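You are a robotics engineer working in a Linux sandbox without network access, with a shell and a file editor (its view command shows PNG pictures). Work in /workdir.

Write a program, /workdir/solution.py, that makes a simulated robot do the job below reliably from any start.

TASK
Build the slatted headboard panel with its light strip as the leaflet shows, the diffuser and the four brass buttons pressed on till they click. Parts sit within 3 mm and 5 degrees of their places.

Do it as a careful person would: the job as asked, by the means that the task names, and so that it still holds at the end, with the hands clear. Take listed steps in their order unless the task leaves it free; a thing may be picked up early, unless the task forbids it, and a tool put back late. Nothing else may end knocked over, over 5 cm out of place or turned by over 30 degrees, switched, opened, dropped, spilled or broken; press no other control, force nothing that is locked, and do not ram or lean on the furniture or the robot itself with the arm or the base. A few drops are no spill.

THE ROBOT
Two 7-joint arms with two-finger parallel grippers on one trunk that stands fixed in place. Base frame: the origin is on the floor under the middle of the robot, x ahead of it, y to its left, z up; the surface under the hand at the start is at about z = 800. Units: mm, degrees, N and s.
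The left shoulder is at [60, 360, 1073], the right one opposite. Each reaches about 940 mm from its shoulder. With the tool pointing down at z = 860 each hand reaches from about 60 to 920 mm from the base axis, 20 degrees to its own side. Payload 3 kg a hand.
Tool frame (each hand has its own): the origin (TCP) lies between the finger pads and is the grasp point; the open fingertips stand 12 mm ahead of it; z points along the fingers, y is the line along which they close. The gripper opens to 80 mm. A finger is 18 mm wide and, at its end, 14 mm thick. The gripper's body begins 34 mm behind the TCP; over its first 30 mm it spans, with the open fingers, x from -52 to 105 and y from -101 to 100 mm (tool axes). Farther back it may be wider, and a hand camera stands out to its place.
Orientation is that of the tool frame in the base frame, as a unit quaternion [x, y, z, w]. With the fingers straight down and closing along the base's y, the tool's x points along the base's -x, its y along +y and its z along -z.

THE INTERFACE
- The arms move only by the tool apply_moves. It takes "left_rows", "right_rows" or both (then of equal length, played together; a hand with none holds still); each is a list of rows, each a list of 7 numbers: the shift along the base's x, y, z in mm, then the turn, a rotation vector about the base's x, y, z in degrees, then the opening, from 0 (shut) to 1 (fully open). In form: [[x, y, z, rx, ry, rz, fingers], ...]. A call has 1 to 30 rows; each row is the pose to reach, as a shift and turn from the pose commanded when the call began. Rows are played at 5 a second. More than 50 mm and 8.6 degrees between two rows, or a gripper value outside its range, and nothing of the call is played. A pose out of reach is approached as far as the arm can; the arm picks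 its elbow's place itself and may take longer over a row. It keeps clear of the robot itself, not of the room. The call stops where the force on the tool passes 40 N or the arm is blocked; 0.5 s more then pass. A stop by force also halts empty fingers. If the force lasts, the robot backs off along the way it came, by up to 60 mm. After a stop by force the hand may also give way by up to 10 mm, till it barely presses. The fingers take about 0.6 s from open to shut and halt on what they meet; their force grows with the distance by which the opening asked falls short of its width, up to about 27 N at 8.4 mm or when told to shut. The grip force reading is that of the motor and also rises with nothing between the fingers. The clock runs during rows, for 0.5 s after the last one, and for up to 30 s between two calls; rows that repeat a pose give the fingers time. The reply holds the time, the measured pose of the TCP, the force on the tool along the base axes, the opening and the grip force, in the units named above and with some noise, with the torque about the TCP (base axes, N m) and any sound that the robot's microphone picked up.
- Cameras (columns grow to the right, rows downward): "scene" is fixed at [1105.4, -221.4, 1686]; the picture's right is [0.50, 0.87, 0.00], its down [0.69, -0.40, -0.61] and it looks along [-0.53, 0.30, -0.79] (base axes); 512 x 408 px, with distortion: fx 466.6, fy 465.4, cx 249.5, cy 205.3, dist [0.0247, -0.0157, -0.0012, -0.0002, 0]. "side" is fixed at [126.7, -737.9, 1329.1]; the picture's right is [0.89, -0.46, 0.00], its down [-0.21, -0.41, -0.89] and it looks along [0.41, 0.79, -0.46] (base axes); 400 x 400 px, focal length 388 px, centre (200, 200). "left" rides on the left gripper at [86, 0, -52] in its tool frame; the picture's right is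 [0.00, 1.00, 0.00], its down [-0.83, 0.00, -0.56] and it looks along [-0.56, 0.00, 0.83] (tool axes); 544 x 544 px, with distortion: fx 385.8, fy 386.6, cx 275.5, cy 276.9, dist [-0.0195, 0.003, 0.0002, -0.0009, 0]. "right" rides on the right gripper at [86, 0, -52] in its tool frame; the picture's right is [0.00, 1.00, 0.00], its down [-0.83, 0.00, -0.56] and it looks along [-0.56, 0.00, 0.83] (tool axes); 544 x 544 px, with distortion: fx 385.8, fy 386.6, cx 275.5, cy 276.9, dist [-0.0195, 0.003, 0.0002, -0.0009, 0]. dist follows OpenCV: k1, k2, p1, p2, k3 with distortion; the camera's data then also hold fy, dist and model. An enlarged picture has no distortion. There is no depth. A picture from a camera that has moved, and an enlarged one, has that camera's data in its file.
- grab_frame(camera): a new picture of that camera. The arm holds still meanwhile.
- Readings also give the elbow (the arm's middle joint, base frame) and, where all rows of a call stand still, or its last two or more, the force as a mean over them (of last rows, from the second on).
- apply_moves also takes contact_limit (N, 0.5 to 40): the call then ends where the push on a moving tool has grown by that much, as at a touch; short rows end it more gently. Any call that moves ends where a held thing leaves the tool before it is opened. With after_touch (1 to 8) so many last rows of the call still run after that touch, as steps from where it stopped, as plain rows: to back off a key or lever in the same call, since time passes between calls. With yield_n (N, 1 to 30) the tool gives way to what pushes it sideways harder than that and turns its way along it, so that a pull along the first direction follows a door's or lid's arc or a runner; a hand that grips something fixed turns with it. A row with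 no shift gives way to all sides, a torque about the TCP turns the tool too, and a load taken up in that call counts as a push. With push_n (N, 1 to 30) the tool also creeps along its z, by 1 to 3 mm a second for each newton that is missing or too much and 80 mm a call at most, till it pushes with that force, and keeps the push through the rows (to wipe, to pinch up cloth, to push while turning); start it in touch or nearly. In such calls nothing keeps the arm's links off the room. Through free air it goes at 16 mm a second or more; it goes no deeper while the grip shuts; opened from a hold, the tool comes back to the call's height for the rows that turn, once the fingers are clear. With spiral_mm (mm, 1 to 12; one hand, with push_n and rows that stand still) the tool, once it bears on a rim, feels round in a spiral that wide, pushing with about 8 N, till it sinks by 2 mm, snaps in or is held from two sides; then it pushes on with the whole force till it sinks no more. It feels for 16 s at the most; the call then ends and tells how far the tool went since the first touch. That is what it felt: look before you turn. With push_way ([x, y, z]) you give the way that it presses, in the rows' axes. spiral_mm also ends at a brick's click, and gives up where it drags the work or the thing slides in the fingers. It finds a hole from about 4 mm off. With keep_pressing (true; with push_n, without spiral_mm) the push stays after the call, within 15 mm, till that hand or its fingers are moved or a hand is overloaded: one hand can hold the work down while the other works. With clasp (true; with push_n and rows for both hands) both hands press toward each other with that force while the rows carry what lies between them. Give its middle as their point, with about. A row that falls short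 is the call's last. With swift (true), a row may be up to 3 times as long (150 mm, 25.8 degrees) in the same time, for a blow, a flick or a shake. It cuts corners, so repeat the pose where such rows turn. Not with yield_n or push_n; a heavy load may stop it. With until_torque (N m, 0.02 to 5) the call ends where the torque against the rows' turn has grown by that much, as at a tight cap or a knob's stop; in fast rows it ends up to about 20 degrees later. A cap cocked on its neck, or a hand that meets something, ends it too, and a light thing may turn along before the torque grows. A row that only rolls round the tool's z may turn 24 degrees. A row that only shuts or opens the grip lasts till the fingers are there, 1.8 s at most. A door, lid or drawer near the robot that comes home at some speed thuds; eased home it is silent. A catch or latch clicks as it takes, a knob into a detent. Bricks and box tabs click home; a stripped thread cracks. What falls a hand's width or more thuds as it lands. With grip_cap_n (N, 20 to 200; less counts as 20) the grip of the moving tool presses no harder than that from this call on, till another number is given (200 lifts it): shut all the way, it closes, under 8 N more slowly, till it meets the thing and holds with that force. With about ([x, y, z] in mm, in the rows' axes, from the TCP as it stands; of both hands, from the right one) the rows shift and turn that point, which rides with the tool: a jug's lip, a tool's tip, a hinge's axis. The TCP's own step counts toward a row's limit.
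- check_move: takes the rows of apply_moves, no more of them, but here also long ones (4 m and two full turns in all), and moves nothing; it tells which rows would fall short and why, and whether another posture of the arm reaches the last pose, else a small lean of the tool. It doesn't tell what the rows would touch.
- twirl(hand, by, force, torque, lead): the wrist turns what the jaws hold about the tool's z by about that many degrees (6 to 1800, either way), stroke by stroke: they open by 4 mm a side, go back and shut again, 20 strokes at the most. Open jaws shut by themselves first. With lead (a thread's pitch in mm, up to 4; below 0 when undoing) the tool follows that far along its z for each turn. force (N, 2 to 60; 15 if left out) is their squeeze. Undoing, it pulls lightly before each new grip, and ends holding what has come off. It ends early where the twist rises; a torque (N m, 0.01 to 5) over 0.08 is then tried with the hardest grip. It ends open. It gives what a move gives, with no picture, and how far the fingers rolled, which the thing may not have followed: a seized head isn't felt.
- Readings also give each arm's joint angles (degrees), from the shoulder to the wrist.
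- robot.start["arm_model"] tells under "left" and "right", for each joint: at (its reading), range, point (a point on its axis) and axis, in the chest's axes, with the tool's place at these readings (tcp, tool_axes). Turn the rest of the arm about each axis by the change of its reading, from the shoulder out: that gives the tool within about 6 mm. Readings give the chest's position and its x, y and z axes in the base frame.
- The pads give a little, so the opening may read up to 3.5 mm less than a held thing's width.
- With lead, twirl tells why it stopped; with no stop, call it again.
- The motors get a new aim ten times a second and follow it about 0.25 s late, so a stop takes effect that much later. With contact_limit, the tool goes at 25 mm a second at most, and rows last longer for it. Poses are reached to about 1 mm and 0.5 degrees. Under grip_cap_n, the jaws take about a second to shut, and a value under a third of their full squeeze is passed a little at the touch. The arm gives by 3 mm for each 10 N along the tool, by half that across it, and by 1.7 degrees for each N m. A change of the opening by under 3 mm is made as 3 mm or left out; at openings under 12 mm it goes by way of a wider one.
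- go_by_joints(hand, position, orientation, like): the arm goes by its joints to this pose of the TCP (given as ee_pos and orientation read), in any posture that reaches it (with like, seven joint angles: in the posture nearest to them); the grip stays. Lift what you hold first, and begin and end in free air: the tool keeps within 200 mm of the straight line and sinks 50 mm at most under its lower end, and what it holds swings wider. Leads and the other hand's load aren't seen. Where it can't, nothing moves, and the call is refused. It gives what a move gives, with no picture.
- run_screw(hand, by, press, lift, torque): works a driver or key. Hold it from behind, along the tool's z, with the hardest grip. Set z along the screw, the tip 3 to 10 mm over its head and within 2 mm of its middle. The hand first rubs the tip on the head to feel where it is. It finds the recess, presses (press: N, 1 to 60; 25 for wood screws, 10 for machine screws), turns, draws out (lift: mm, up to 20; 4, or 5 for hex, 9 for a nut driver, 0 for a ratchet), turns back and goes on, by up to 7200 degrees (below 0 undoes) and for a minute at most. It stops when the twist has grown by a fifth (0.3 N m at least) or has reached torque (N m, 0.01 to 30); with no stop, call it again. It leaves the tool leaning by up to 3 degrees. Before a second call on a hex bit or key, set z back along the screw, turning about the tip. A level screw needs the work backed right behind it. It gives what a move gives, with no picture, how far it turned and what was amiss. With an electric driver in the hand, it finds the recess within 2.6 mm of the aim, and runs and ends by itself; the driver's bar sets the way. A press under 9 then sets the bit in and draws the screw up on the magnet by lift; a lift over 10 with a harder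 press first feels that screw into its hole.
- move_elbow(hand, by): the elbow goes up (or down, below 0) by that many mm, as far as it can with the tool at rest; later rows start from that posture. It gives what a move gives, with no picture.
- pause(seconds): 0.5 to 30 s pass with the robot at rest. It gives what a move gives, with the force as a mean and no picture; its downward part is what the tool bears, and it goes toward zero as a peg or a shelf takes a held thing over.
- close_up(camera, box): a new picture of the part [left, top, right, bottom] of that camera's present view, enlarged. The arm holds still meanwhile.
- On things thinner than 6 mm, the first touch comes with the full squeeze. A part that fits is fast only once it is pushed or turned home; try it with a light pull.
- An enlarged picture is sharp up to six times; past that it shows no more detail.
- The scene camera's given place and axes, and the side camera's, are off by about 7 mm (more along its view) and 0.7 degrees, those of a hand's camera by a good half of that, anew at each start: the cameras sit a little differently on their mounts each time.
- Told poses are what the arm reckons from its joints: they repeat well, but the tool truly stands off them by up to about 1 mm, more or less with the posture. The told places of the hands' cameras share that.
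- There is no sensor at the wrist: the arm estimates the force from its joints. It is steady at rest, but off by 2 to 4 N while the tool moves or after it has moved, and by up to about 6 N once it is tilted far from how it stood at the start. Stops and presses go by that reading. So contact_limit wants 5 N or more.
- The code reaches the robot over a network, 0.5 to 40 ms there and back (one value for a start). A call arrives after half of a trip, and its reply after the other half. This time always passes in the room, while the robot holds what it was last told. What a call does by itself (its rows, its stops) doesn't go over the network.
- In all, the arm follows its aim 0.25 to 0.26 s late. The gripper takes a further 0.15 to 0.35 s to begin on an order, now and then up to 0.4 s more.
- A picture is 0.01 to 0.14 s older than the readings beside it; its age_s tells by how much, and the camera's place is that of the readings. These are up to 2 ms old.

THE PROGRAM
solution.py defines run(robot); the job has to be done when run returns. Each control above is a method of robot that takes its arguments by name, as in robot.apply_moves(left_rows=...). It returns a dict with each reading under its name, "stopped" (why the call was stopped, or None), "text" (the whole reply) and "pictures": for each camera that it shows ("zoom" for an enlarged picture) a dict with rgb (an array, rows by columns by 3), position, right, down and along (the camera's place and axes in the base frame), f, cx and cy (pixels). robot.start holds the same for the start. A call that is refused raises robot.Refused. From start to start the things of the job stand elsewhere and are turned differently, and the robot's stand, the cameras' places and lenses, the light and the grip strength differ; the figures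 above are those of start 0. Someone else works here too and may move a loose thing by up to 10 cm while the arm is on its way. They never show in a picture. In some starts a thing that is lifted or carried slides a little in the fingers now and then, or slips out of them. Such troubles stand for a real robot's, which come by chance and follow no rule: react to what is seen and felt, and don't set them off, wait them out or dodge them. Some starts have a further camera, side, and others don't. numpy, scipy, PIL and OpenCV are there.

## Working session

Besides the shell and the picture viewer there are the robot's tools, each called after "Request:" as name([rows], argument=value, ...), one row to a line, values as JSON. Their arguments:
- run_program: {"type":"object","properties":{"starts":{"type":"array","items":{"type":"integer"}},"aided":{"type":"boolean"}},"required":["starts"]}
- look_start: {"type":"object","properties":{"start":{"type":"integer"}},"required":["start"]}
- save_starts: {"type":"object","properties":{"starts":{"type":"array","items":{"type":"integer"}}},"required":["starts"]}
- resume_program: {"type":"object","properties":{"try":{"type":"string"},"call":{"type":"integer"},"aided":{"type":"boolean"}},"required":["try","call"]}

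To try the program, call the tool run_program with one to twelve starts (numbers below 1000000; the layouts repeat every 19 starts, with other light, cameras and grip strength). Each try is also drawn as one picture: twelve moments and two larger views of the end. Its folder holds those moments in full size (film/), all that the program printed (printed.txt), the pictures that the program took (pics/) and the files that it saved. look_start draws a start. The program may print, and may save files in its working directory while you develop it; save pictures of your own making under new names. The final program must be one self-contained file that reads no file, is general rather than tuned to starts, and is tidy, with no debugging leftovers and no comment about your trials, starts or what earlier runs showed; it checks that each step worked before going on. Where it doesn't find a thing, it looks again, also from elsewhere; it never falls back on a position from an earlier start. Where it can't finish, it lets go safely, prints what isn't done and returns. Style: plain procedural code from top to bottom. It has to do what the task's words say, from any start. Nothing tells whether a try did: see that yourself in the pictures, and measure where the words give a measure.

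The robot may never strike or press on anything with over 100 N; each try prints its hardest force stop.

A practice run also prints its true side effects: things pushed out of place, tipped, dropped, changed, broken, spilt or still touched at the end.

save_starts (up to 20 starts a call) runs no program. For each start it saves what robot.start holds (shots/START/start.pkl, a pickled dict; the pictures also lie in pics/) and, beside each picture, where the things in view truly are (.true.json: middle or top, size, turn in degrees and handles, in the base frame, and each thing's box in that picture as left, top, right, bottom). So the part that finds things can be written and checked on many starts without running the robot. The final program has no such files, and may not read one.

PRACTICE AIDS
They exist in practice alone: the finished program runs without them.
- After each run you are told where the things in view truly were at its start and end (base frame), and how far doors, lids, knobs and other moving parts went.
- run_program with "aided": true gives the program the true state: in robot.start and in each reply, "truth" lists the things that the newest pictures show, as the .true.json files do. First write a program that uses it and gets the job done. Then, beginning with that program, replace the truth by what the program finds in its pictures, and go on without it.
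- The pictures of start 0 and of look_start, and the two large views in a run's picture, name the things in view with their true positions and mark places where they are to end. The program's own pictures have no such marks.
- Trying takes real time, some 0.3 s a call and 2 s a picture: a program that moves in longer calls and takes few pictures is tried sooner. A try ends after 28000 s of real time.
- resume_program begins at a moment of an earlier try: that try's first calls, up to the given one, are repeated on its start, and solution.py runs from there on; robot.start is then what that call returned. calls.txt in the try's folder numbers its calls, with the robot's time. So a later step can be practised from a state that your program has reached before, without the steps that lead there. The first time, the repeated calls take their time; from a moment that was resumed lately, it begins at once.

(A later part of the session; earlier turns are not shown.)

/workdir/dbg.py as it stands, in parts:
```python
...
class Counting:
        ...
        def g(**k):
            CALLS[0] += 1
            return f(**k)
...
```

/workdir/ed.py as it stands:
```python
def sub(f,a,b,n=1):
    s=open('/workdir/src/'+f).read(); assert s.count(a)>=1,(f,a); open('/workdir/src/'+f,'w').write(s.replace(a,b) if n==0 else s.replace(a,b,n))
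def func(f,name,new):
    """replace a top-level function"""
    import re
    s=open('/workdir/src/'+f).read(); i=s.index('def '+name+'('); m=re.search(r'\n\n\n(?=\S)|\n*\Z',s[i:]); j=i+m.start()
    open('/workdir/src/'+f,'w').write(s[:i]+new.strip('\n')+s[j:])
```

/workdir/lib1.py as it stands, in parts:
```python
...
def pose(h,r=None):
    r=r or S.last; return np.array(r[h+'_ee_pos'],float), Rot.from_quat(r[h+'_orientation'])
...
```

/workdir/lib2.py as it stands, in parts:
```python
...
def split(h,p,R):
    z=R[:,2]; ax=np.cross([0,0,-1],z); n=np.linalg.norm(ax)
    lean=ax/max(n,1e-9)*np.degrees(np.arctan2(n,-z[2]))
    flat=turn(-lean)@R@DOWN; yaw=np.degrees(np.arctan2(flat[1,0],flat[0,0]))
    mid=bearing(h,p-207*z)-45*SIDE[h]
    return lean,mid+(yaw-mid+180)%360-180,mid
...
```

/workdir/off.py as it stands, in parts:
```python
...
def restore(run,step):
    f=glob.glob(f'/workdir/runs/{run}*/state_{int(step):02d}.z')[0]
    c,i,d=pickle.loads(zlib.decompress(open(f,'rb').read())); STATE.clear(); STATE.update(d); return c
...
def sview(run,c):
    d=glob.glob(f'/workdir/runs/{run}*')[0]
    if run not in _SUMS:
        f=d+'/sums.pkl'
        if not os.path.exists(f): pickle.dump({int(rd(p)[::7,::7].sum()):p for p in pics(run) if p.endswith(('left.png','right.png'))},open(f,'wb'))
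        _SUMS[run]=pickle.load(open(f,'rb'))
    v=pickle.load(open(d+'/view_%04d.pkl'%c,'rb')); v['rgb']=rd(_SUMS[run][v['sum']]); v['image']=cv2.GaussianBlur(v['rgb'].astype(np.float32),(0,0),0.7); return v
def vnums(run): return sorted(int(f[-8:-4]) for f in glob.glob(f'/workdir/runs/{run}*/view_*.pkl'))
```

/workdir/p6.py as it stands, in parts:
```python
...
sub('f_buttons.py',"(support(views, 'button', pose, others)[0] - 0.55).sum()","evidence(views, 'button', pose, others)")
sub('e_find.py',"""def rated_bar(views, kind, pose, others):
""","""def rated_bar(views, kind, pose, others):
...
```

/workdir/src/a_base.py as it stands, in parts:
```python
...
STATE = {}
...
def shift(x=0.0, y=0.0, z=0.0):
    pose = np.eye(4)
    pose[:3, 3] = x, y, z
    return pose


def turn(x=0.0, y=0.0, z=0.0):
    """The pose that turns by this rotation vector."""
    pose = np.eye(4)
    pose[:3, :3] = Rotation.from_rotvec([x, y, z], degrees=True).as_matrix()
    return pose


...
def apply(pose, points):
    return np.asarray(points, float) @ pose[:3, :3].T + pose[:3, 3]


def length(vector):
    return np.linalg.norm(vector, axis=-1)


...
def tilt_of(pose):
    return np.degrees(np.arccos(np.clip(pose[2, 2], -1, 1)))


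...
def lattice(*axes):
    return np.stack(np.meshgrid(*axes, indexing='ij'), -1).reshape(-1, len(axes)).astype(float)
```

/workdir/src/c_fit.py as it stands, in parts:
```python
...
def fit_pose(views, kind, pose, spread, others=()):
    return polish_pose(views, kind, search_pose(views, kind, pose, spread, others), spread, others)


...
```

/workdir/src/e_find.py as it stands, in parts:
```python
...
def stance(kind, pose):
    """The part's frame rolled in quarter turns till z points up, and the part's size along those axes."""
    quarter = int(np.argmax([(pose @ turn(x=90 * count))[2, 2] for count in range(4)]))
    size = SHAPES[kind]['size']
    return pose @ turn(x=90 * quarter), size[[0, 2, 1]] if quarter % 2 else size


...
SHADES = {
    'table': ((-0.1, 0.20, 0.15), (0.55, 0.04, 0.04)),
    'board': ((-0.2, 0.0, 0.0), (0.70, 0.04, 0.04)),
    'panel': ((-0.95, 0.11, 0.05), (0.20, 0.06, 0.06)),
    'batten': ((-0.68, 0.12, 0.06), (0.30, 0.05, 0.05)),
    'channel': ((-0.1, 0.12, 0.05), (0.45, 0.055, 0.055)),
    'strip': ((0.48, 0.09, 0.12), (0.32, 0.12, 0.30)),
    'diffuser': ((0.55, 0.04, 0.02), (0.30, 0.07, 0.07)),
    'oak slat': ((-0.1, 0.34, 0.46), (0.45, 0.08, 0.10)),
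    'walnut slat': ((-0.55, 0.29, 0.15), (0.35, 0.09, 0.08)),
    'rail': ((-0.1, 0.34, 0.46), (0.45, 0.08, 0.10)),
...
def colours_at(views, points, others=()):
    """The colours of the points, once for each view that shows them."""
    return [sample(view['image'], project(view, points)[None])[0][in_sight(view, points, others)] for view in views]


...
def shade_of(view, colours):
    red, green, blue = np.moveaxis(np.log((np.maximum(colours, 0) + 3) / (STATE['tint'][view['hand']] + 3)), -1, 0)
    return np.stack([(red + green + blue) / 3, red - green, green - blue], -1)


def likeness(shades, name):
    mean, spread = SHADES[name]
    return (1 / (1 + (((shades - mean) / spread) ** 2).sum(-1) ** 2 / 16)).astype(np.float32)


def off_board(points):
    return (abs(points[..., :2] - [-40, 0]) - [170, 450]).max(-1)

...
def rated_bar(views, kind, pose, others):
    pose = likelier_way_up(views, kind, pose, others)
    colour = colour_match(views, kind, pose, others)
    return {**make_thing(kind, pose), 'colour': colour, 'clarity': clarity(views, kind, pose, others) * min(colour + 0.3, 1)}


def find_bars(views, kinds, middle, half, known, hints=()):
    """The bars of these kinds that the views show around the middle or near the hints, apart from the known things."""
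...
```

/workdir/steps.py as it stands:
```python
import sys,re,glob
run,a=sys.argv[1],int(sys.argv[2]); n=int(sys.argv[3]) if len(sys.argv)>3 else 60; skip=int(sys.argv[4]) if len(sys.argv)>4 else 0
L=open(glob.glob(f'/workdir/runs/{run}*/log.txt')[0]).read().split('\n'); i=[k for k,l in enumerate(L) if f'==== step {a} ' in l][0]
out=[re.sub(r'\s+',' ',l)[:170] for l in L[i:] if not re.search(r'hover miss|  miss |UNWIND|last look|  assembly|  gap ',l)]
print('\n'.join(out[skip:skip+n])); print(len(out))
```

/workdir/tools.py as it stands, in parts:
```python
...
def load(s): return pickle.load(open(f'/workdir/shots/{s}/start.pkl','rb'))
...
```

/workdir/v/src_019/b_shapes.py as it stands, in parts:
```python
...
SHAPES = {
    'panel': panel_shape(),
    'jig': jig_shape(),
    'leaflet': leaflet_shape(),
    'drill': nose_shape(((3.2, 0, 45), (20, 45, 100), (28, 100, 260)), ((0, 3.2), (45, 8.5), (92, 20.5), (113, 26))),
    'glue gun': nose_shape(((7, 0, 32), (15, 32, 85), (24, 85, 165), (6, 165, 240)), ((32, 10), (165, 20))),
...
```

```bash
cd /workdir; python steps.py 021_start129 10 45; echo; python steps.py 021_start127 1 36; grep -n "^\[46[0-9]\]" runs/021_start132/log.txt | cut -c1-200; grep "passed its limit" runs/021_*/stops.txt | cut -c1-150
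```

```text
[330] ==== step 10 walnut slat cpu 163
[334] inspect walnut slat [-137.5 436.3 2.4] yaw 48.7 tilt 2.0 clarity 0.90
[336] pick walnut slat left cost 1.45 play 16 hold [-8. 0. 13.5] pitch 0.0 fix [-0.06 -0.55 -0.03] 0.35 support 0.91 76
[343] DROP walnut slat [ 0. 72. 56.] 19 19
[345] LOST walnut slat [-0.08 71.85 81.03] 0.0
[351] scan 7 wal(0,76,24|0.51)
[355] scan 7 wal(0,71,23|0.65)
[359] inspect walnut slat [ 0.4 71.8 23.8] yaw 180.0 tilt 36.5 clarity 0.59
[359] MAKE ROOM walnut slat None None
[363] GONE walnut slat [ 0.4 71.76 23.83]
[367] scan 7 wal(0,-44,46|0.48)
[371] scan 7 wal(0,72,21|0.65)
[375] GONE walnut slat [ 0.51 72.41 21.57]
[379] scan 7 wal(0,75,21|0.51)
[383] scan 7 wal(0,80,24|0.54)
[387] scan 7 wal(0,75,21|0.61)
[391] GONE walnut slat [ 0.49 75.81 21.91]
[395] scan 7 wal(0,75,24|0.49)
[399] scan 7 wal(0,72,23|0.64)
[403] scan 7 wal(0,71,24|0.86)
[407] GONE walnut slat [-0.35 71.98 24.74]
[411] scan 6 
[415] scan 7 wal(0,72,23|0.61)
[419] GONE walnut slat [ 0.62 72. 23.39]
[423] scan 6 
[427] scan 7 wal(0,71,23|0.64)
[431] GONE walnut slat [ 0.61 71.76 23.1 ]
[435] scan 6 
[439] scan 7 wal(0,71,23|0.64)
[444] scan 7 
[450] GONE walnut slat [ 0.6 71.91 23.44]
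[454] scan 6 
[458] scan 7 wal(0,-70,46|0.57)
[462] inspect walnut slat [ 0.8 72.7 22. ] yaw 179.1 tilt 35.0 clarity 0.74
[466] GONE walnut slat [ 0.85 72.68 22.03]
[470] scan 7 wal(0,61,26|0.70)
[474] GONE walnut slat [ 0.55 61.05 26.66]
[478] scan 6 
[482] scan 7 wal(0,-70,46|0.55)
[486] scan 7 
[490] inspect walnut slat [ 0.9 69.5 27. ] yaw -179.6 tilt 31.3 clarity 0.56
[494] GONE walnut slat [ 0.88 69.45 27.02]
[498] scan 7 wal(0,60,26|0.67)
[502] GONE walnut slat [ 0.7 60.94 26.58]
[506] scan 6 
121

[73] ==== step 1 batten cpu 105
[77] inspect batten [ -28.2 -253. -2. ] yaw 0.0 tilt 0.7 clarity 0.82
[79] pick batten right cost 11.67 play 9 hold [-18. 0. 9.] pitch 0.0 fix [ 0.22 -0.42 0.83] 0.46 support 0.71 448
[86] DROP batten [ -32. -145. 91.] 6 16
[88] LOST batten [ -31.76 -144.59 116.31] 0.0
[94] scan 16 bat(-18,-206,2|0.55)
[98] scan 16 
[102] scan 16 
[106] inspect batten [ -18.2 -206.7 2.5] yaw 14.1 tilt 23.5 clarity 0.71
[106] MAKE ROOM batten rail False
[110] inspect rail [ -28.2 -310.1 7.7] yaw 0.1 tilt 0.2 clarity 0.86
[112] pick rail right cost 0.57 play 16 hold [-40. 0. 19.] pitch 0.0 fix [ 0.49 -0.26 -0.73] 0.3 support 0.91 122
[117] aside rail [ -30. -300. 7.] 0.0
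[119] hold change [-0.07 -0.73 0.24] [0.12 0.55 0.15] merit 0.67 20
[120] lowered [ 0.44 -0.53 0.46] [-2.6, -1.6, 6.0] False
[126] inspect batten [ -18.7 -206.6 2.8] yaw 14.1 tilt 23.7 clarity 0.71
[126] MAKE ROOM batten rail False
[130] inspect rail [ -29.7 -300.2 7.6] yaw -0.3 tilt 0.1 clarity 0.85
[132] pick rail right cost 0.57 play 16 hold [-40. 0. 19.] pitch 0.0 fix [ 0.21 -0.29 -0.1 ] 0.29 support 0.93 122
[137] aside rail [ -30. -300. 7.] 0.0
[139] hold change [-0.02 -0.78 -0.07] [ 0.39 0.48 -0.08] merit 0.66 20
[140] lowered [ 0.51 -0.3 0.58] [-0.3, 1.3, 2.6] False
[146] inspect batten [ -18.6 -206.8 3.1] yaw 14.1 tilt 23.4 clarity 0.72
[146] MAKE ROOM batten rail False
[150] inspect rail [ -29.3 -299.6 8.2] yaw 0.2 tilt 0.3 clarity 0.85
[152] pick rail right cost 0.57 play 16 hold [-40. 0. 19.] pitch 0.0 fix [-0.67 -0.28 -0.98] 0.34 support 0.92 120
[157] aside rail [ -30. -300. 7.] 0.0
[159] hold change [ 1.28 -0.42 0.55] [ 0.3 -0.07 0.1 ] merit 0.63 20
[160] lowered [ 0.68 -0.48 0.61] [-2.7, 0.0, 5.1] False
[166] inspect batten [ -18.5 -206.7 2.5] yaw 14.1 tilt 23.4 clarity 0.71
[166] MAKE ROOM batten rail False
[170] inspect rail [ -29.9 -300.3 7.2] yaw 0.2 tilt 0.0 clarity 0.86
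[172] pick rail right cost 0.57 play 16 hold [-40. 0. 19.] pitch 0.0 fix [ 0.27 -0.54 0.12] 0.07 support 0.91 122
[177] aside rail [ -30. -300. 7.] 0.0
[179] hold change [ 0.78 -0.78 -1.56] [-0.03 2.28 -0.13] merit 0.66 20
[180] lowered [0.56 0.08 0.37] [1.2, 0.1, 4.1] False
115
179:[463]   hold change [ 0.78  0.58 -1.99] [-0.63 -1.62  0.26] merit 0.84 1.2
180:[463]   assembly [ 0.52 -1.45  0.57] 0.05 0.75
181:[466]   hover miss [0.25 0.02]
182:[467]   lowered [-0.55 -0.16  0.34] [0.1, -1.1, 3.4] False
runs/021_start125/stops.txt:234 {'contact_limit': 7} stopped in row 3 (right hand): the force on the tool passed its limit at 40 N (the readings are f
runs/021_start132/stops.txt:468 {} stopped in row 1 (right hand): the force on the tool passed its limit at 40 N (the readings are from after the stop
```

```bash
cd /workdir; sed -n 168,192p runs/021_start132/log.txt | cut -c1-200; grep -E "^46[5-9] |^470 " runs/021_start132/joints.txt; sed -n 465,471p runs/021_start132/calls.txt | cut -c1-400; echo; grep -E "^\[2(2[0-9]|3[0-9])\]" runs/021_start125/log.txt | cut -c1-220; grep -E "^23[2-6] " runs/021_start125/joints.txt
```

```text
[429] SHORT left [170. 298.  65.] 0.33 0.31 ['stopped in row 5 (left hand): the held thing left the tool; the commanded pose is now the measured one'] [-15.0, 20.7, 18.1, 137.5, 4.3, -8.6, -194.9] 28.
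[429] LOST oak slat [189.93 293.5   41.56] 0.0
[435] scan 9 oak(172,315,-6|0.86)
[439] inspect oak slat [172.7 314.1  -5.5] yaw 11.5 tilt 87.6 clarity 0.80
[441] pick oak slat left cost 0.0 play 16 hold [-66.    0.    9.6] pitch 90.0 fix [0.75 0.33 0.  ] 0.52 support 0.87 132
[444]   miss [-0.22  0.04  0.28]
[445]   gap 26.5
[449]   hold change [-0.77  6.59  0.19] [0.19 0.09 5.17] merit 0.83 5
[452] pick oak slat right cost 0 play 18 hold [-42.05  -0.    13.5 ] pitch 0.0 fix [-1.63 -2.99 -0.03] 1.73 support 0.79 97
[455]   miss [-0.28  0.06  0.18]
[456]   gap 19.4
[463]   hold change [ 0.78  0.58 -1.99] [-0.63 -1.62  0.26] merit 0.84 1.2
[463]   assembly [ 0.52 -1.45  0.57] 0.05 0.75
[466]   hover miss [0.25 0.02]
[467]   lowered [-0.55 -0.16  0.34] [0.1, -1.1, 3.4] False
[474]   assembly [ 0.85 -1.38  0.47] -0.04 0.81
[474]   seated oak slat [ 0.12  0.03 -0.1 ] [ 2.2  -0.32 -0.35] 0.95 1.4
[474] ==== step 9 walnut slat cpu 209
[480] UNWIND left [-56.1, -24.3, 64.0, 143.0, 28.3, 51.6, 15.7] [7.0, -10.7, 1.4, 144.0, 0.6, 46.8, 36.1]
[482] inspect walnut slat [ 45.9 274.8   2. ] yaw 90.0 tilt 1.5 clarity 0.86
[484] pick walnut slat left cost 1.7 play 16 hold [-8.   0.  13.5] pitch 0.0 fix [ 0.53 -0.07 -0.25] 0.38 support 0.91 76
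[488]   miss [-0.61  0.09 -0.34]
[489]   gap 19.4
[492]   hold change [ 0.99 -0.32 -1.75] [0.3  0.49 0.09] merit 0.7 20
[492]   assembly [ 0.62 -0.86  0.1 ] -0.19 0.75
465 right 87 34 -36 110 26 44 37 -41 108 51
466 right 86 34 -36 110 26 44 37 -41 107 50
467 right 86 35 -34 110 27 42 36 -42 107 33
468 right 85 35 -34 110 27 42 36 -42 107 33
469 right 87 31 -36 110 23 46 38 -41 107 73
470 right 87 31 -36 110 23 46 38 -41 107 73
465 918.2 s apply_moves
466 919.1 s apply_moves
467 921.5 s apply_moves
468 922.5 s apply_moves
469 924.0 s apply_moves
470 925.1 s apply_moves
471 926.3 s apply_moves

[221]   miss [-0.01  0.2   0.14]
[222]   gap 11.3
[225]   hold change [-4.2  -6.45  0.09] [ 0.03  0.54 -1.75] merit 0.74 20
[229] pick strip left cost 0 play 18 hold [-54.07   0.    12.53] pitch 0.0 fix [-1.76 -3.61  0.49] 0.47 support 0.32 154
[232] NO SPARE PLACE
232 left -30 -32 -12 133 -7 78 -20 -203 510 356
233 right 32 12 12 144 106 30 -57 -144 -136 32
234 right 32 12 12 144 105 29 -56 -145 -136 28
235 right 32 12 12 144 105 29 -56 -145 -137 28
236 right 32 5 12 146 99 29 -47 -145 -137 68
```

```bash
cd /workdir; cat sv2.py; python - <<'E'
from off import *
print([n for n in vnums('021_start129') if 345<n<425]); print([n for n in vnums('021_start124') if 389<n<425]);print([n for n in vnums('021_start127') if 88<n<110])
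E
for s in 124 127 129 128 132; do ls runs/021_start$s | grep -v -E "pkl|\.z$" | tr '\n' ' '; echo; done
```

```text
from off import *
import sys
ims=[]
for a in sys.argv[1:]:
    r,c=a.split(':'); run=[os.path.basename(d) for d in glob.glob('runs/'+r+'*')][0]; N=vnums(run)
    n=min(N,key=lambda k:abs(k-int(c))); im=sview(run,n)['rgb'].copy(); cv2.putText(im,r[-3:]+':'+str(n),(5,20),0,.7,(255,255,0),2); ims.append(im)
sheet(ims,3 if len(ims)>4 or len(ims)==3 else 2,'v/a.png')
[349, 351, 353, 355, 357, 359, 361, 363, 365, 367, 369, 371, 373, 375, 377, 379, 381, 383, 385, 387, 389, 391, 393, 395, 397, 399, 401, 403, 405, 407, 409, 411, 413, 415, 417, 419, 421, 423]
[393, 395, 397, 399, 401, 403, 405, 407, 409, 411, 413, 415, 417, 419, 421, 423]
[92, 94, 96, 98, 100, 102, 104, 106, 108]
calls.txt film film.png joints.txt log.txt pics printed.txt solution.py stops.txt 
calls.txt film film.png joints.txt log.txt pics printed.txt solution.py stops.txt 
calls.txt film film.png joints.txt log.txt pics printed.txt solution.py stops.txt 
calls.txt film film.png joints.txt log.txt pics printed.txt solution.py stops.txt 
calls.txt film film.png joints.txt log.txt pics printed.txt solution.py stops.txt 
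```

```bash
cd /workdir; python sv2.py 021_start129:357 021_start129:359 021_start124:421 021_start124:423 021_start127:104 021_start127:106
```

```text
(no output)
```

View /workdir/v/a.png

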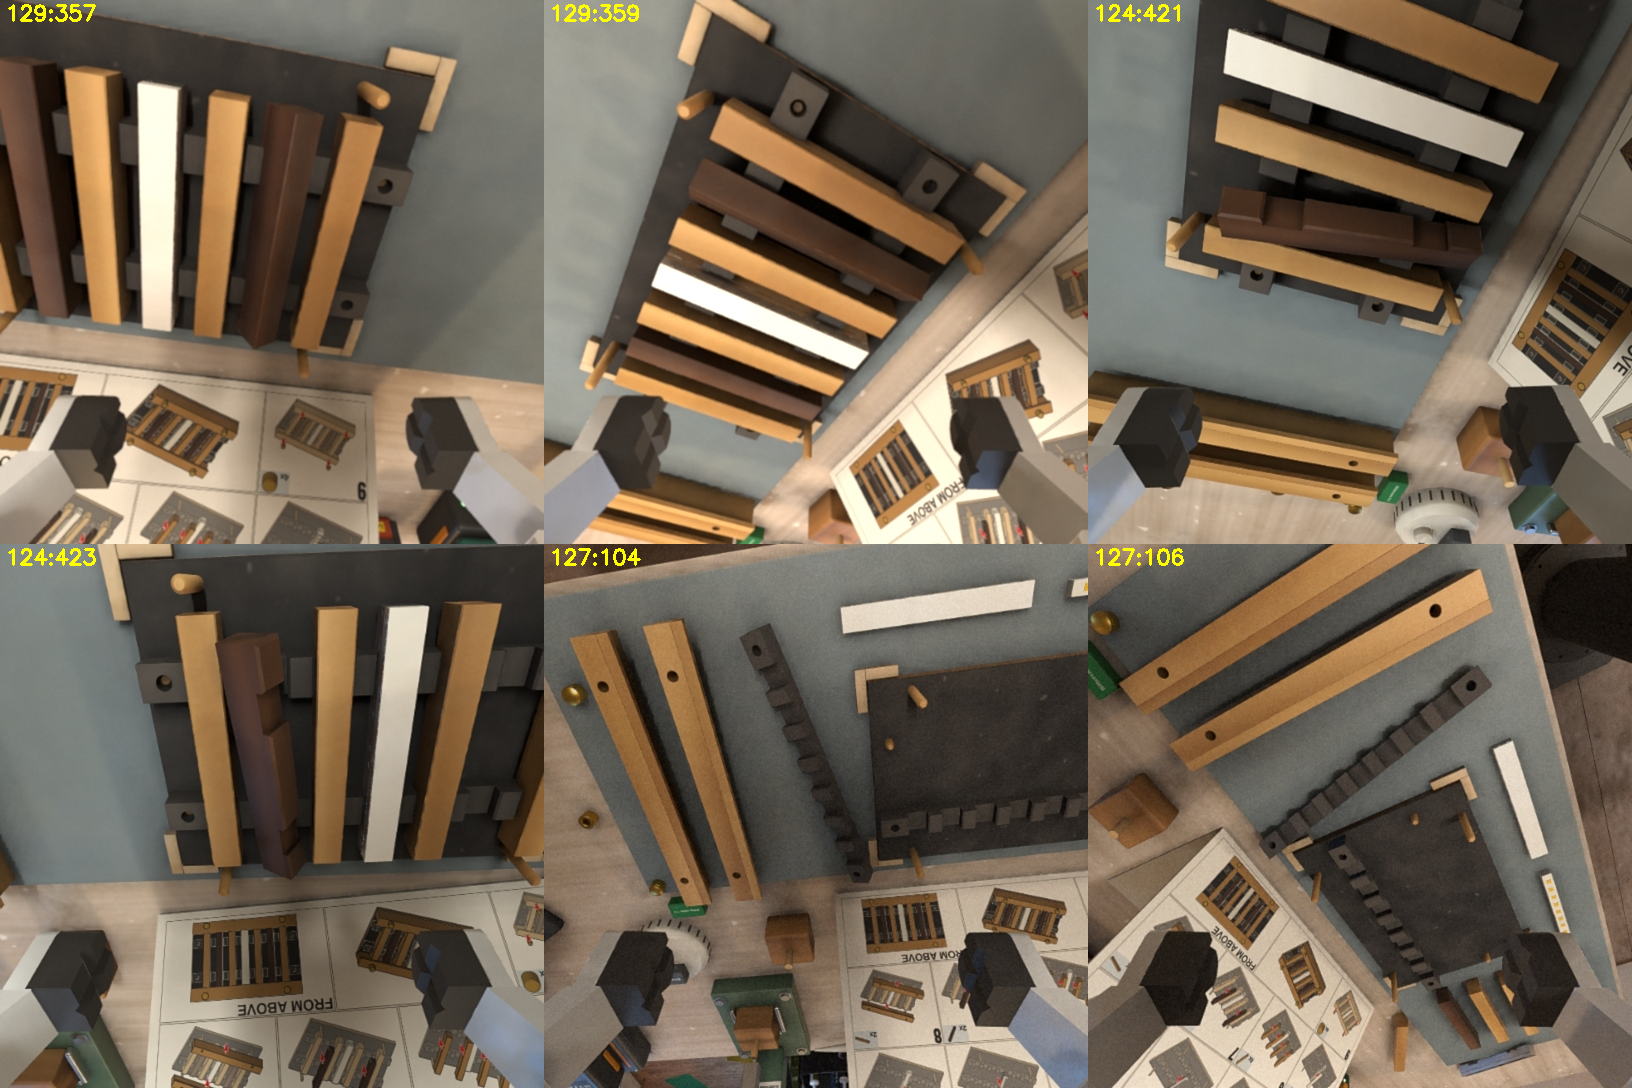

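```bash
cd /workdir; cp -r src v/src_021; cat t24.py; cat t29.py; cat summ.py
```

```text
from off import *
for run,step,kind,near,true in (('019_start94',14,'button',(153,-367),(153.7,-367.7,-15.7)),('019_start91',16,'button',(-135,-487),None),('019_start93',10,'walnut slat',(196,279),None)):
    restore(run,step)
    part=min(parts_of(kind),key=lambda p:length(p['pose'][:2,3]-near)); seat=STEPS[step][1]
    if true: part['pose']=shift(*true)
    t=time.time(); g=plan_pick(part,seat); 
    print(run,part['pose'][:3,3],g and (g['hand'],round(g['cost']),g['play'],g['hold'][:3,3],round(tilt_of(DOWN@g['hold']))),round(time.time()-t,1))
    print([(len(o[0]),round(heading(o[1]))) for o in slide_options(part,obstacles([part]))])
    t=time.time(); p=plan_slide(part,seat); print('   slide',p and (p[0],p[1][:3,3],round(heading(p[1][:,0])),p[2:]),round(time.time()-t,1))
from off import *
import sys
n=0
for run in sorted(os.path.basename(d) for p in sys.argv[1:] for d in glob.glob(f'runs/{p}*')):
    restore(run,99)
    for f in sorted(glob.glob(f'runs/{run}/stock_*.pkl')):
        S=pickle.load(open(f,'rb'))
        if not over_panel(S['middle']) or int(f[-8:-4])<48 or not S['views'] or S['kinds']==['button']: continue
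        vs=[sview(run,c) for c in S['views']]; STATE['parts']=S['parts']; t=time.time()
        new=find_bars(vs,S['kinds'],S['middle'],S['half'],S['sure'],S['hints'])
        fmt=lambda F:' '.join('%s(%d,%d,%d|%.2f)'%(g['kind'][:3],*g['pose'][:3,3],g['clarity']) for g in F if g['kind']!='button')
        print(f[5:],S['kinds'],'old',fmt(S['found']),'| new',fmt(new),'%.1f'%(time.time()-t))
import glob,sys,re
for d in sorted(glob.glob(f'/workdir/runs/{sys.argv[1]}*')):
    L=open(d+'/log.txt').read().split('\n'); step=''
    print('==',d.split('/')[-1],'layout',int(d.split('start')[-1])%19,'|',[l for l in L if '====' in l][-1],'|',open(d+'/printed.txt').read()[-400:].strip())
    n=0
    for l in L:
        if '====' in l: step=l.split()[3]
        m=re.search(r'seated .* ([\d.]+) ([\d.]+)$',l)
        bad=m and (float(m.group(1))<0.6 or float(m.group(2))>2.5)
        m=re.search(r'last look [a-z ]+ (\d+) ([\d.]+)',l)
        bad=bad or m and int(m.group(1))>25 and float(m.group(2))<0.45
        if bad or re.search(r'MAKE ROOM|SLIDE|slid|SHORT|LOST|GONE|FAILED|NOT |NO |FELT|POOR|aside|DROP|support 0\.[0-4]|cost [3-9]\d\.',l):
            n+=1
            if n<=int(sys.argv[2]) if len(sys.argv)>2 else 14: print('  s'+step,re.sub(r'\s+',' ',l)[:150])
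```

```bash
cd /workdir; export OMP_NUM_THREADS=1; cat > t33.py <<'E'
from off import *
import sys
run=sys.argv[1]; lo,hi=int(sys.argv[2]),int(sys.argv[3]); true=eval(sys.argv[4])
restore(run,99)
for f in sorted(glob.glob(f'runs/{run}/stock_*.pkl')):
    if not lo<=int(f[-8:-4])<=hi: continue
    S=pickle.load(open(f,'rb')); vs=[sview(run,c) for c in S['views']]; STATE['parts']=S['parts']; t=time.time()
    new=find_bars(vs,S['kinds'],S['middle'],S['half'],S['sure'],S['hints']); t=time.time()-t
    others=[*STATE['screens'],*S['sure']]; k=S['kinds'][0]
    roll=lambda p: np.degrees(np.arctan2(p[2,1],p[2,2]))*np.sign(p[0,0])
    p=fit_pose(vs,k,true,(2,2,2,4,1,1),others); r=rated_bar(vs,k,p,others)
    print(f[-8:-4],'%.1fs'%t,len(S['hints']),'TRUE',p[:3,3].round(1),round(roll(p)),'cl %.2f col %.2f'%(r['clarity'],r['colour']),'|',' '.join('(%d,%d,%d r%d|%.2f %.2f)'%(*g['pose'][:3,3],roll(g['pose']),g['clarity'],g['colour']) for g in STATE['dbg'] if abs(g['pose'][1,3]-p[1,3])<25))
E
python t33.py 021_start129 345 445 "shift(0.6,72,23)@turn(x=36)"; python t33.py 021_start129 359 359 "shift(0.6,72,23)@turn(x=-36)"
```

```text
0351 4.5s 0 TRUE [ 0.5 72.8 18.1] 40 cl 0.44 col 0.43 | (0,76,24 r-17|0.51 0.54)
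0355 7.0s 1 TRUE [ 0.6 74.1 24.1] 39 cl 0.48 col 0.41 | (0,77,24 r-16|0.48 0.61) (0,71,23 r-34|0.65 0.54) (0,59,37 r-13|0.42 0.39) (0,84,29 r90|0.42 0.42)
0359 8.2s 1 TRUE [ 0.3 72.8 27.5] 35 cl 0.34 col 0.39 | (0,71,23 r-36|0.59 0.53) (0,74,26 r-12|0.38 0.48) (-19,73,38 r-1|0.24 0.41)
0363 8.6s 1 TRUE [ 0.1 73.4 18.4] 41 cl 0.39 col 0.52 | (0,71,23 r-36|0.53 0.47) (0,73,26 r-12|0.35 0.44) (-26,69,36 r79|0.23 0.35)
0367 7.5s 0 TRUE [ 0.3 72.4 24.9] 39 cl 0.42 col 0.40 | (0,59,29 r-12|0.36 0.33) (0,86,32 r99|0.44 0.44) (0,84,34 r1|0.35 0.45) (-1,56,41 r33|0.22 0.25)
0371 6.8s 1 TRUE [ 0.6 74.2 23.7] 39 cl 0.49 col 0.45 | (0,72,21 r-33|0.65 0.58) (0,59,34 r-16|0.48 0.45) (0,84,29 r90|0.42 0.44)
0375 6.4s 1 TRUE [ 0.5 72.6 27.1] 35 cl 0.28 col 0.30 | (0,71,23 r-36|0.50 0.42) (0,73,25 r-12|0.33 0.39) (0,75,25 r-21|0.38 0.41)
0379 6.4s 0 TRUE [ 0.4 72.3 25.3] 39 cl 0.44 col 0.44 | (0,75,21 r-13|0.51 0.53) (0,60,38 r36|0.18 0.18)
0383 5.4s 1 TRUE [ 0.8 74.1 23.7] 39 cl 0.42 col 0.35 | (0,80,24 r-4|0.54 0.55) (0,59,34 r-16|0.41 0.36) (0,84,29 r89|0.37 0.37)
0387 5.1s 1 TRUE [ 0.4 72.3 26.3] 39 cl 0.50 col 0.49 | (0,74,29 r0|0.55 0.57) (0,75,20 r-13|0.59 0.59) (0,75,21 r-13|0.61 0.59)
0391 9.8s 1 TRUE [ 0.4 72.4 27.6] 35 cl 0.30 col 0.31 | (0,73,25 r-13|0.36 0.44) (0,58,36 r-9|0.22 0.17) (0,73,25 r-13|0.36 0.44) (-3,58,42 r-29|0.24 0.40) (121,76,7 r29|0.31 0.48)
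0395 7.8s 0 TRUE [ 0.2 72.3 24.5] 39 cl 0.45 col 0.45 | (0,75,24 r-8|0.49 0.52) (92,91,34 r-32|0.26 0.41) (0,56,42 r32|0.23 0.26) (0,59,34 r-14|0.41 0.32) (80,93,45 r32|0.27 0.53)
0399 6.3s 1 TRUE [ 0.7 74.3 24.7] 39 cl 0.48 col 0.42 | (0,80,25 r-5|0.59 0.63) (0,58,30 r-16|0.41 0.39) (0,85,29 r90|0.42 0.41) (0,72,23 r-34|0.64 0.55)
0403 0.9s 1 TRUE [-0.3 77.  23.1] 37 cl 0.64 col 0.78 | (0,71,24 r-39|0.86 0.73)
0407 8.9s 1 TRUE [ 0.3 72.6 27.1] 35 cl 0.31 col 0.36 | (0,71,23 r-36|0.53 0.47) (0,60,28 r-15|0.25 0.26) (0,84,29 r89|0.34 0.41) (0,68,26 r-63|0.27 0.41)
0411 3.6s 0 TRUE [ 0.4 72.3 25.1] 39 cl 0.41 col 0.39 | (0,71,24 r-35|0.64 0.50)
0415 3.9s 0 TRUE [ 0.7 74.3 23.8] 39 cl 0.44 col 0.38 | (0,72,23 r-34|0.61 0.51)
0419 3.5s 1 TRUE [ 0.3 72.6 26.7] 35 cl 0.28 col 0.30 | (0,71,23 r-36|0.48 0.39) (0,84,28 r89|0.30 0.34)
0423 4.4s 0 TRUE [ 0.4 72.4 25. ] 39 cl 0.40 col 0.37 | (0,75,24 r-8|0.45 0.46) (0,55,41 r36|0.21 0.23)
0427 6.1s 0 TRUE [ 0.7 74.1 23.5] 40 cl 0.48 col 0.42 | (0,71,23 r-34|0.64 0.55) (-24,58,33 r-18|0.41 0.41) (0,86,30 r89|0.38 0.43)
0431 5.4s 1 TRUE [ 0.5 72.5 27.1] 35 cl 0.30 col 0.34 | (0,71,23 r-36|0.52 0.45) (0,73,25 r-12|0.34 0.42) (-26,71,32 r-32|0.21 0.36)
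0435 5.7s 0 TRUE [ 0.4 73.  18.5] 41 cl 0.42 col 0.41 | (0,83,27 r75|0.37 0.34) (0,60,33 r-14|0.40 0.33) (75,61,40 r-15|0.21 0.27)
0439 6.0s 0 TRUE [ 0.7 74.1 24.2] 39 cl 0.46 col 0.41 | (-1,59,34 r-17|0.41 0.42) (0,86,31 r89|0.37 0.42) (0,71,23 r-34|0.64 0.54)
0444 1.4s 1 TRUE [ 0.9 71.  21.9] 37 cl 0.00 col 0.90 | (0,72,24 r-36|0.09 0.12)
0359 6.2s 1 TRUE [ 0.4 71.8 23.8] -37 cl 0.59 col 0.53 | (0,71,23 r-36|0.59 0.53) (0,74,26 r-12|0.38 0.48) (-19,73,38 r-1|0.24 0.41)
```

```bash
cd /workdir; export OMP_NUM_THREADS=1; cat > t34.py <<'E'
from off import *
run='021_start129'; restore(run,99); pose=shift(0.4,71.8,23.8)@turn(x=-36.5)
others=[p for p in STATE['parts'] if p['placed']]
for c in (349,351,353,355,357,359,361,363,373,375,417,419):
    v=sview(run,c); out=[]
    for q in (0,90):
        fr=pose@turn(x=q); size=SHAPES['walnut slat']['size'][[0,2,1] if q else [0,1,2]]
        pts=apply(fr,lattice(np.linspace(-.46,.46,25),[-.15,.15],[.5])*size); s=shade_of(v,colours_at([v],pts,others)[0]); e=v['eye'][:3,3]-fr[:3,3]
        out.append('%s like %.2f facing %.2f'%(np.median(s,0),likeness(s,'walnut slat').mean(),e@fr[:3,2]/length(e)))
    print(c,*out,sep=' | ')
E
python t34.py
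```

```text
349 | [-0.99  0.37  0.26] like 0.52 facing 0.74 | [-1.08  0.4   0.2 ] like 0.41 facing 0.59
351 | [-1.06  0.36  0.24] like 0.54 facing 0.93 | [-1.12  0.38  0.23] like 0.46 facing 0.34
353 | [-1.04  0.37  0.24] like 0.51 facing 0.84 | [-1.19  0.41  0.23] like 0.30 facing 0.53
355 | [-0.9   0.37  0.25] like 0.61 facing 0.61 | [-1.06  0.4   0.18] like 0.49 facing 0.73
357 | [-1.14  0.37  0.26] like 0.43 facing 0.68 | [-1.24  0.4   0.21] like 0.32 facing 0.58
359 | [-0.97  0.35  0.23] like 0.63 facing 0.95 | [-0.89  0.34  0.19] like 0.85 facing 0.21
361 | [-1.07  0.36  0.24] like 0.55 facing 0.95 | [-0.99  0.34  0.2 ] like 0.76 facing 0.21
363 | [-1.18  0.38  0.26] like 0.39 facing 0.68 | [-1.27  0.4   0.21] like 0.28 facing 0.58
373 | [-1.19  0.38  0.26] like 0.38 facing 0.68 | [-1.28  0.4   0.22] like 0.27 facing 0.58
375 | [-1.17  0.37  0.24] like 0.46 facing 0.96 | [-1.09  0.34  0.2 ] like 0.66 facing 0.20
417 | [-1.17  0.36  0.24] like 0.45 facing 0.95 | [-1.09  0.34  0.2 ] like 0.64 facing 0.21
419 | [-1.26  0.38  0.26] like 0.33 facing 0.68 | [-1.34  0.41  0.22] like 0.22 facing 0.58
```

```bash
cd /workdir; export OMP_NUM_THREADS=1; cat > t35.py <<'E'
from off import *
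import collections
D=collections.defaultdict(list)
for run in sorted(os.path.basename(d) for p in ('019','021') for d in glob.glob(f'runs/{p}_*')):
    restore(run,99)
    for f in sorted(glob.glob(f'runs/{run}/stock_*.pkl')):
        S=pickle.load(open(f,'rb'))
        good=[p for p in S['found'] if p['kind']!='button' and p['clarity']>0.65]
        if not good: continue
        vs=[sview(run,c) for c in S['views']]
        for p in good:
            fr,size=stance(p['kind'],p['pose']); a=0.36 if p['kind']=='strip' else .15
            pts=apply(fr,lattice(np.linspace(-.46,.46,25),[-a,a],[.5])*size)
            for v,c in zip(vs,colours_at(vs,pts,STATE['screens'])):
                if len(c)>20: D[p['kind']].append((*np.median(shade_of(v,c),0),int(run.split('start')[1]),tilt_of(p['pose'])))
pickle.dump(dict(D),open('v/shades.pkl','wb'))
for k,v in D.items():
    v=np.array(v); print(k,len(v),SHADES[k]); print(np.percentile(v[:,:3],[1,10,50,90,99],axis=0).T, 'slope',np.polyfit(v[:,0],v[:,1:3],1)[0],'like',np.percentile(likeness(v[:,:3],k),[1,10,50]))
E
python t35.py
```

```text
oak slat 476 ((-0.1, 0.34, 0.46), (0.45, 0.08, 0.1))
[[-0.52 -0.31 -0.1   0.11  0.22]
 [ 0.29  0.3   0.35  0.38  0.4 ]
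 [ 0.37  0.41  0.47  0.51  0.54]] slope [-0.15 -0.16] like [0.81 0.93 1.  ]
walnut slat 280 ((-0.55, 0.29, 0.15), (0.35, 0.09, 0.08))
[[-1.2  -0.94 -0.69 -0.43 -0.22]
 [ 0.2   0.23  0.33  0.38  0.41]
 [ 0.02  0.09  0.18  0.24  0.27]] slope [-0.18 -0.15] like [0.35 0.58 0.92]
channel 120 ((-0.1, 0.12, 0.05), (0.45, 0.055, 0.055))
[[-0.55 -0.44 -0.19  0.08  0.36]
 [ 0.06  0.09  0.12  0.15  0.16]
 [ 0.    0.02  0.05  0.08  0.1 ]] slope [-0.05 -0.01] like [0.69 0.92 0.99]
rail 244 ((-0.1, 0.34, 0.46), (0.45, 0.08, 0.1))
[[-0.27 -0.18  0.03  0.16  0.22]
 [ 0.3   0.31  0.32  0.36  0.37]
 [ 0.42  0.43  0.45  0.48  0.51]] slope [-0.12 -0.04] like [0.95 0.98 1.  ]
diffuser 103 ((0.55, 0.04, 0.02), (0.3, 0.07, 0.07))
[[0.08 0.33 0.54 0.7  0.74]
 [0.01 0.06 0.1  0.11 0.12]
 [0.02 0.04 0.06 0.08 0.09]] slope [-0.1  -0.07] like [0.54 0.76 0.93]
batten 274 ((-0.68, 0.12, 0.06), (0.3, 0.05, 0.05))
[[-1.04 -0.94 -0.66 -0.51 -0.44]
 [ 0.12  0.12  0.13  0.14  0.15]
 [ 0.04  0.05  0.07  0.08  0.09]] slope [-0.03 -0.  ] like [0.83 0.93 1.  ]
strip 165 ((0.48, 0.09, 0.12), (0.32, 0.12, 0.3))
[[-0.12  0.08  0.33  0.56  0.64]
 [ 0.07  0.1   0.11  0.14  0.18]
 [ 0.07  0.08  0.1   0.12  0.15]] slope [-0.09 -0.01] like [0.51 0.83 1.  ]
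```

```bash
cd /workdir; export OMP_NUM_THREADS=1; python - <<'E'
from ed import *
sub('e_find.py',"""    'strip': ((0.48, 0.09, 0.12), (0.32, 0.12, 0.30)),
    'diffuser': ((0.55, 0.04, 0.02), (0.30, 0.07, 0.07)),""","""    'strip': ((0.42, 0.10, 0.12), (0.34, 0.12, 0.30)),
    'diffuser': ((0.53, 0.07, 0.04), (0.32, 0.07, 0.07)),""")
sub('e_find.py',"'walnut slat': ((-0.55, 0.29, 0.15), (0.35, 0.09, 0.08)),","'walnut slat': ((-0.70, 0.32, 0.17), (0.40, 0.085, 0.085)),")
func('e_find.py','likeness','''
def likeness(shades, name):
    """From 0 to 1. A wood looks richer in the shade and paler under a glare."""
    mean, spread = np.array(SHADES[name])
    expected = mean * (1 - (shades[..., :1] - mean[0]) * [0, 0.4, 0.4] * name.endswith(('slat', 'rail')))
    return (1 / (1 + (((shades - expected) / spread) ** 2).sum(-1) ** 2 / 16)).astype(np.float32)
''')
E
python - <<'E'
from off import *
D=pickle.load(open('v/shades.pkl','rb'))
for k,v in D.items():
    v=np.array(v); print(k,'like',np.percentile(likeness(v[:,:3],k),[1,10,50]),'as others',{o:np.percentile(likeness(v[:,:3],o),[50,95]) for o in D if o!=k and np.percentile(likeness(v[:,:3],o),95)>0.3})
E
python t33.py 021_start129 345 400 "shift(0.6,72,23)@turn(x=-36)" | cut -c1-200
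```

```text
oak slat like [0.94 0.98 1.  ] as others {'rail': array([1., 1.]), 'strip': array([0.19, 0.47])}
walnut slat like [0.57 0.81 0.97] as others {'channel': array([0.03, 0.53]), 'batten': array([0.03, 0.35]), 'strip': array([0.07, 0.33])}
channel like [0.69 0.92 0.99] as others {'walnut slat': array([0.34, 0.53]), 'diffuser': array([0.32, 0.84]), 'batten': array([0.65, 0.97]), 'strip': array([0.58, 0.98])}
rail like [0.95 0.98 1.  ] as others {'oak slat': array([1., 1.]), 'strip': array([0.31, 0.42])}
diffuser like [0.74 0.93 0.99] as others {'channel': array([0.76, 0.93]), 'strip': array([1., 1.])}
batten like [0.83 0.93 1.  ] as others {'walnut slat': array([0.3 , 0.38]), 'channel': array([0.85, 0.96])}
strip like [0.66 0.92 1.  ] as others {'walnut slat': array([0.22, 0.48]), 'channel': array([0.81, 0.96]), 'diffuser': array([0.88, 0.97])}
0351 6.1s 0 TRUE [ 0.6 71.6 24. ] -36 cl 0.82 col 0.87 | (0,74,24 r-8|0.58 0.82) (0,85,30 r91|0.51 0.70) (-1,53,42 r29|0.23 0.29)
0355 6.9s 1 TRUE [ 0.6 71.8 23.5] -34 cl 0.76 col 0.88 | (0,77,24 r-16|0.53 0.91) (0,58,34 r-17|0.56 0.71) (0,77,24 r-15|0.53 0.91) (0,59,37 r-13|0.58 0.65) (0,84,29 r90|0.48 0.53)
0359 8.8s 1 TRUE [ 0.4 71.8 23.8] -37 cl 0.71 col 0.86 | (0,71,23 r-36|0.71 0.86) (0,61,29 r-92|0.31 0.32) (23,67,36 r-20|0.22 0.38) (0,74,26 r-12|0.49 0.79) (61,88,45 r0|0.25 0.45) (-20,72,39 r-6|0.2
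0363 7.7s 1 TRUE [ 0.3 71.7 23.9] -37 cl 0.69 col 0.82 | (0,71,23 r-36|0.69 0.82) (0,73,26 r-12|0.48 0.77) (-23,74,33 r-1|0.28 0.58) (-4,59,32 r-9|0.30 0.31) (0,59,36 r-102|0.23 0.35)
0367 6.1s 0 TRUE [ 0.5 71.8 24.1] -36 cl 0.82 col 0.86 | (0,75,24 r-8|0.60 0.81) (9,68,45 r0|0.24 0.35) (0,84,34 r1|0.46 0.68) (-1,56,41 r33|0.25 0.31)
0371 7.2s 1 TRUE [ 0.6 71.9 23.2] -34 cl 0.76 col 0.89 | (0,72,21 r-33|0.74 0.89) (39,83,42 r31|0.32 0.52) (0,59,34 r-16|0.64 0.75) (-26,66,48 r-4|0.27 0.37) (0,84,29 r90|0.48 0.55)
0375 6.7s 1 TRUE [ 0.6 71.6 23.4] -37 cl 0.69 col 0.79 | (0,71,23 r-36|0.69 0.79) (0,73,25 r-12|0.48 0.74) (24,72,37 r2|0.23 0.37) (0,85,28 r89|0.42 0.61) (-28,73,38 r-2|0.22 0.47)
0379 7.6s 0 TRUE [ 0.5 71.7 24. ] -36 cl 0.81 col 0.88 | (0,75,21 r-13|0.61 0.85) (0,60,38 r36|0.20 0.25) (58,90,46 r-8|0.24 0.43) (0,75,23 r-9|0.60 0.82) (23,72,43 r100|0.27 0.38)
0383 7.3s 1 TRUE [ 0.8 71.9 23. ] -34 cl 0.74 col 0.85 | (0,80,24 r-4|0.64 0.84) (0,59,34 r-16|0.61 0.68) (-47,83,46 r16|0.21 0.35) (0,84,29 r89|0.45 0.51) (53,87,36 r-10|0.23 0.37)
0387 8.5s 1 TRUE [ 0.3 72.  25. ] -35 cl 0.81 col 0.88 | (0,74,29 r0|0.64 0.86) (0,75,20 r-13|0.67 0.86) (0,59,30 r-9|0.55 0.53) (0,57,30 r-17|0.54 0.55) (0,86,33 r98|0.63 0.74)
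0391 7.3s 1 TRUE [ 0.5 71.5 23.8] -37 cl 0.70 col 0.83 | (0,73,25 r-13|0.49 0.77) (0,58,36 r-9|0.28 0.29) (1,68,39 r0|0.25 0.39) (0,87,32 r81|0.34 0.53) (121,76,7 r29|0.32 0.51)
0395 6.7s 0 TRUE [ 0.3 71.8 23.9] -36 cl 0.82 col 0.89 | (-21,85,33 r10|0.45 0.74) (92,91,34 r-32|0.26 0.40) (0,56,42 r32|0.25 0.32) (0,75,24 r-9|0.61 0.82) (80,93,45 r32|0.27 0.51)
0399 6.8s 1 TRUE [ 0.8 72.  24. ] -34 cl 0.74 col 0.89 | (0,80,25 r-5|0.64 0.89) (0,58,30 r-16|0.58 0.67) (0,85,29 r90|0.49 0.52) (0,72,23 r-34|0.75 0.89) (22,60,40 r-29|0.23 0.39)
```

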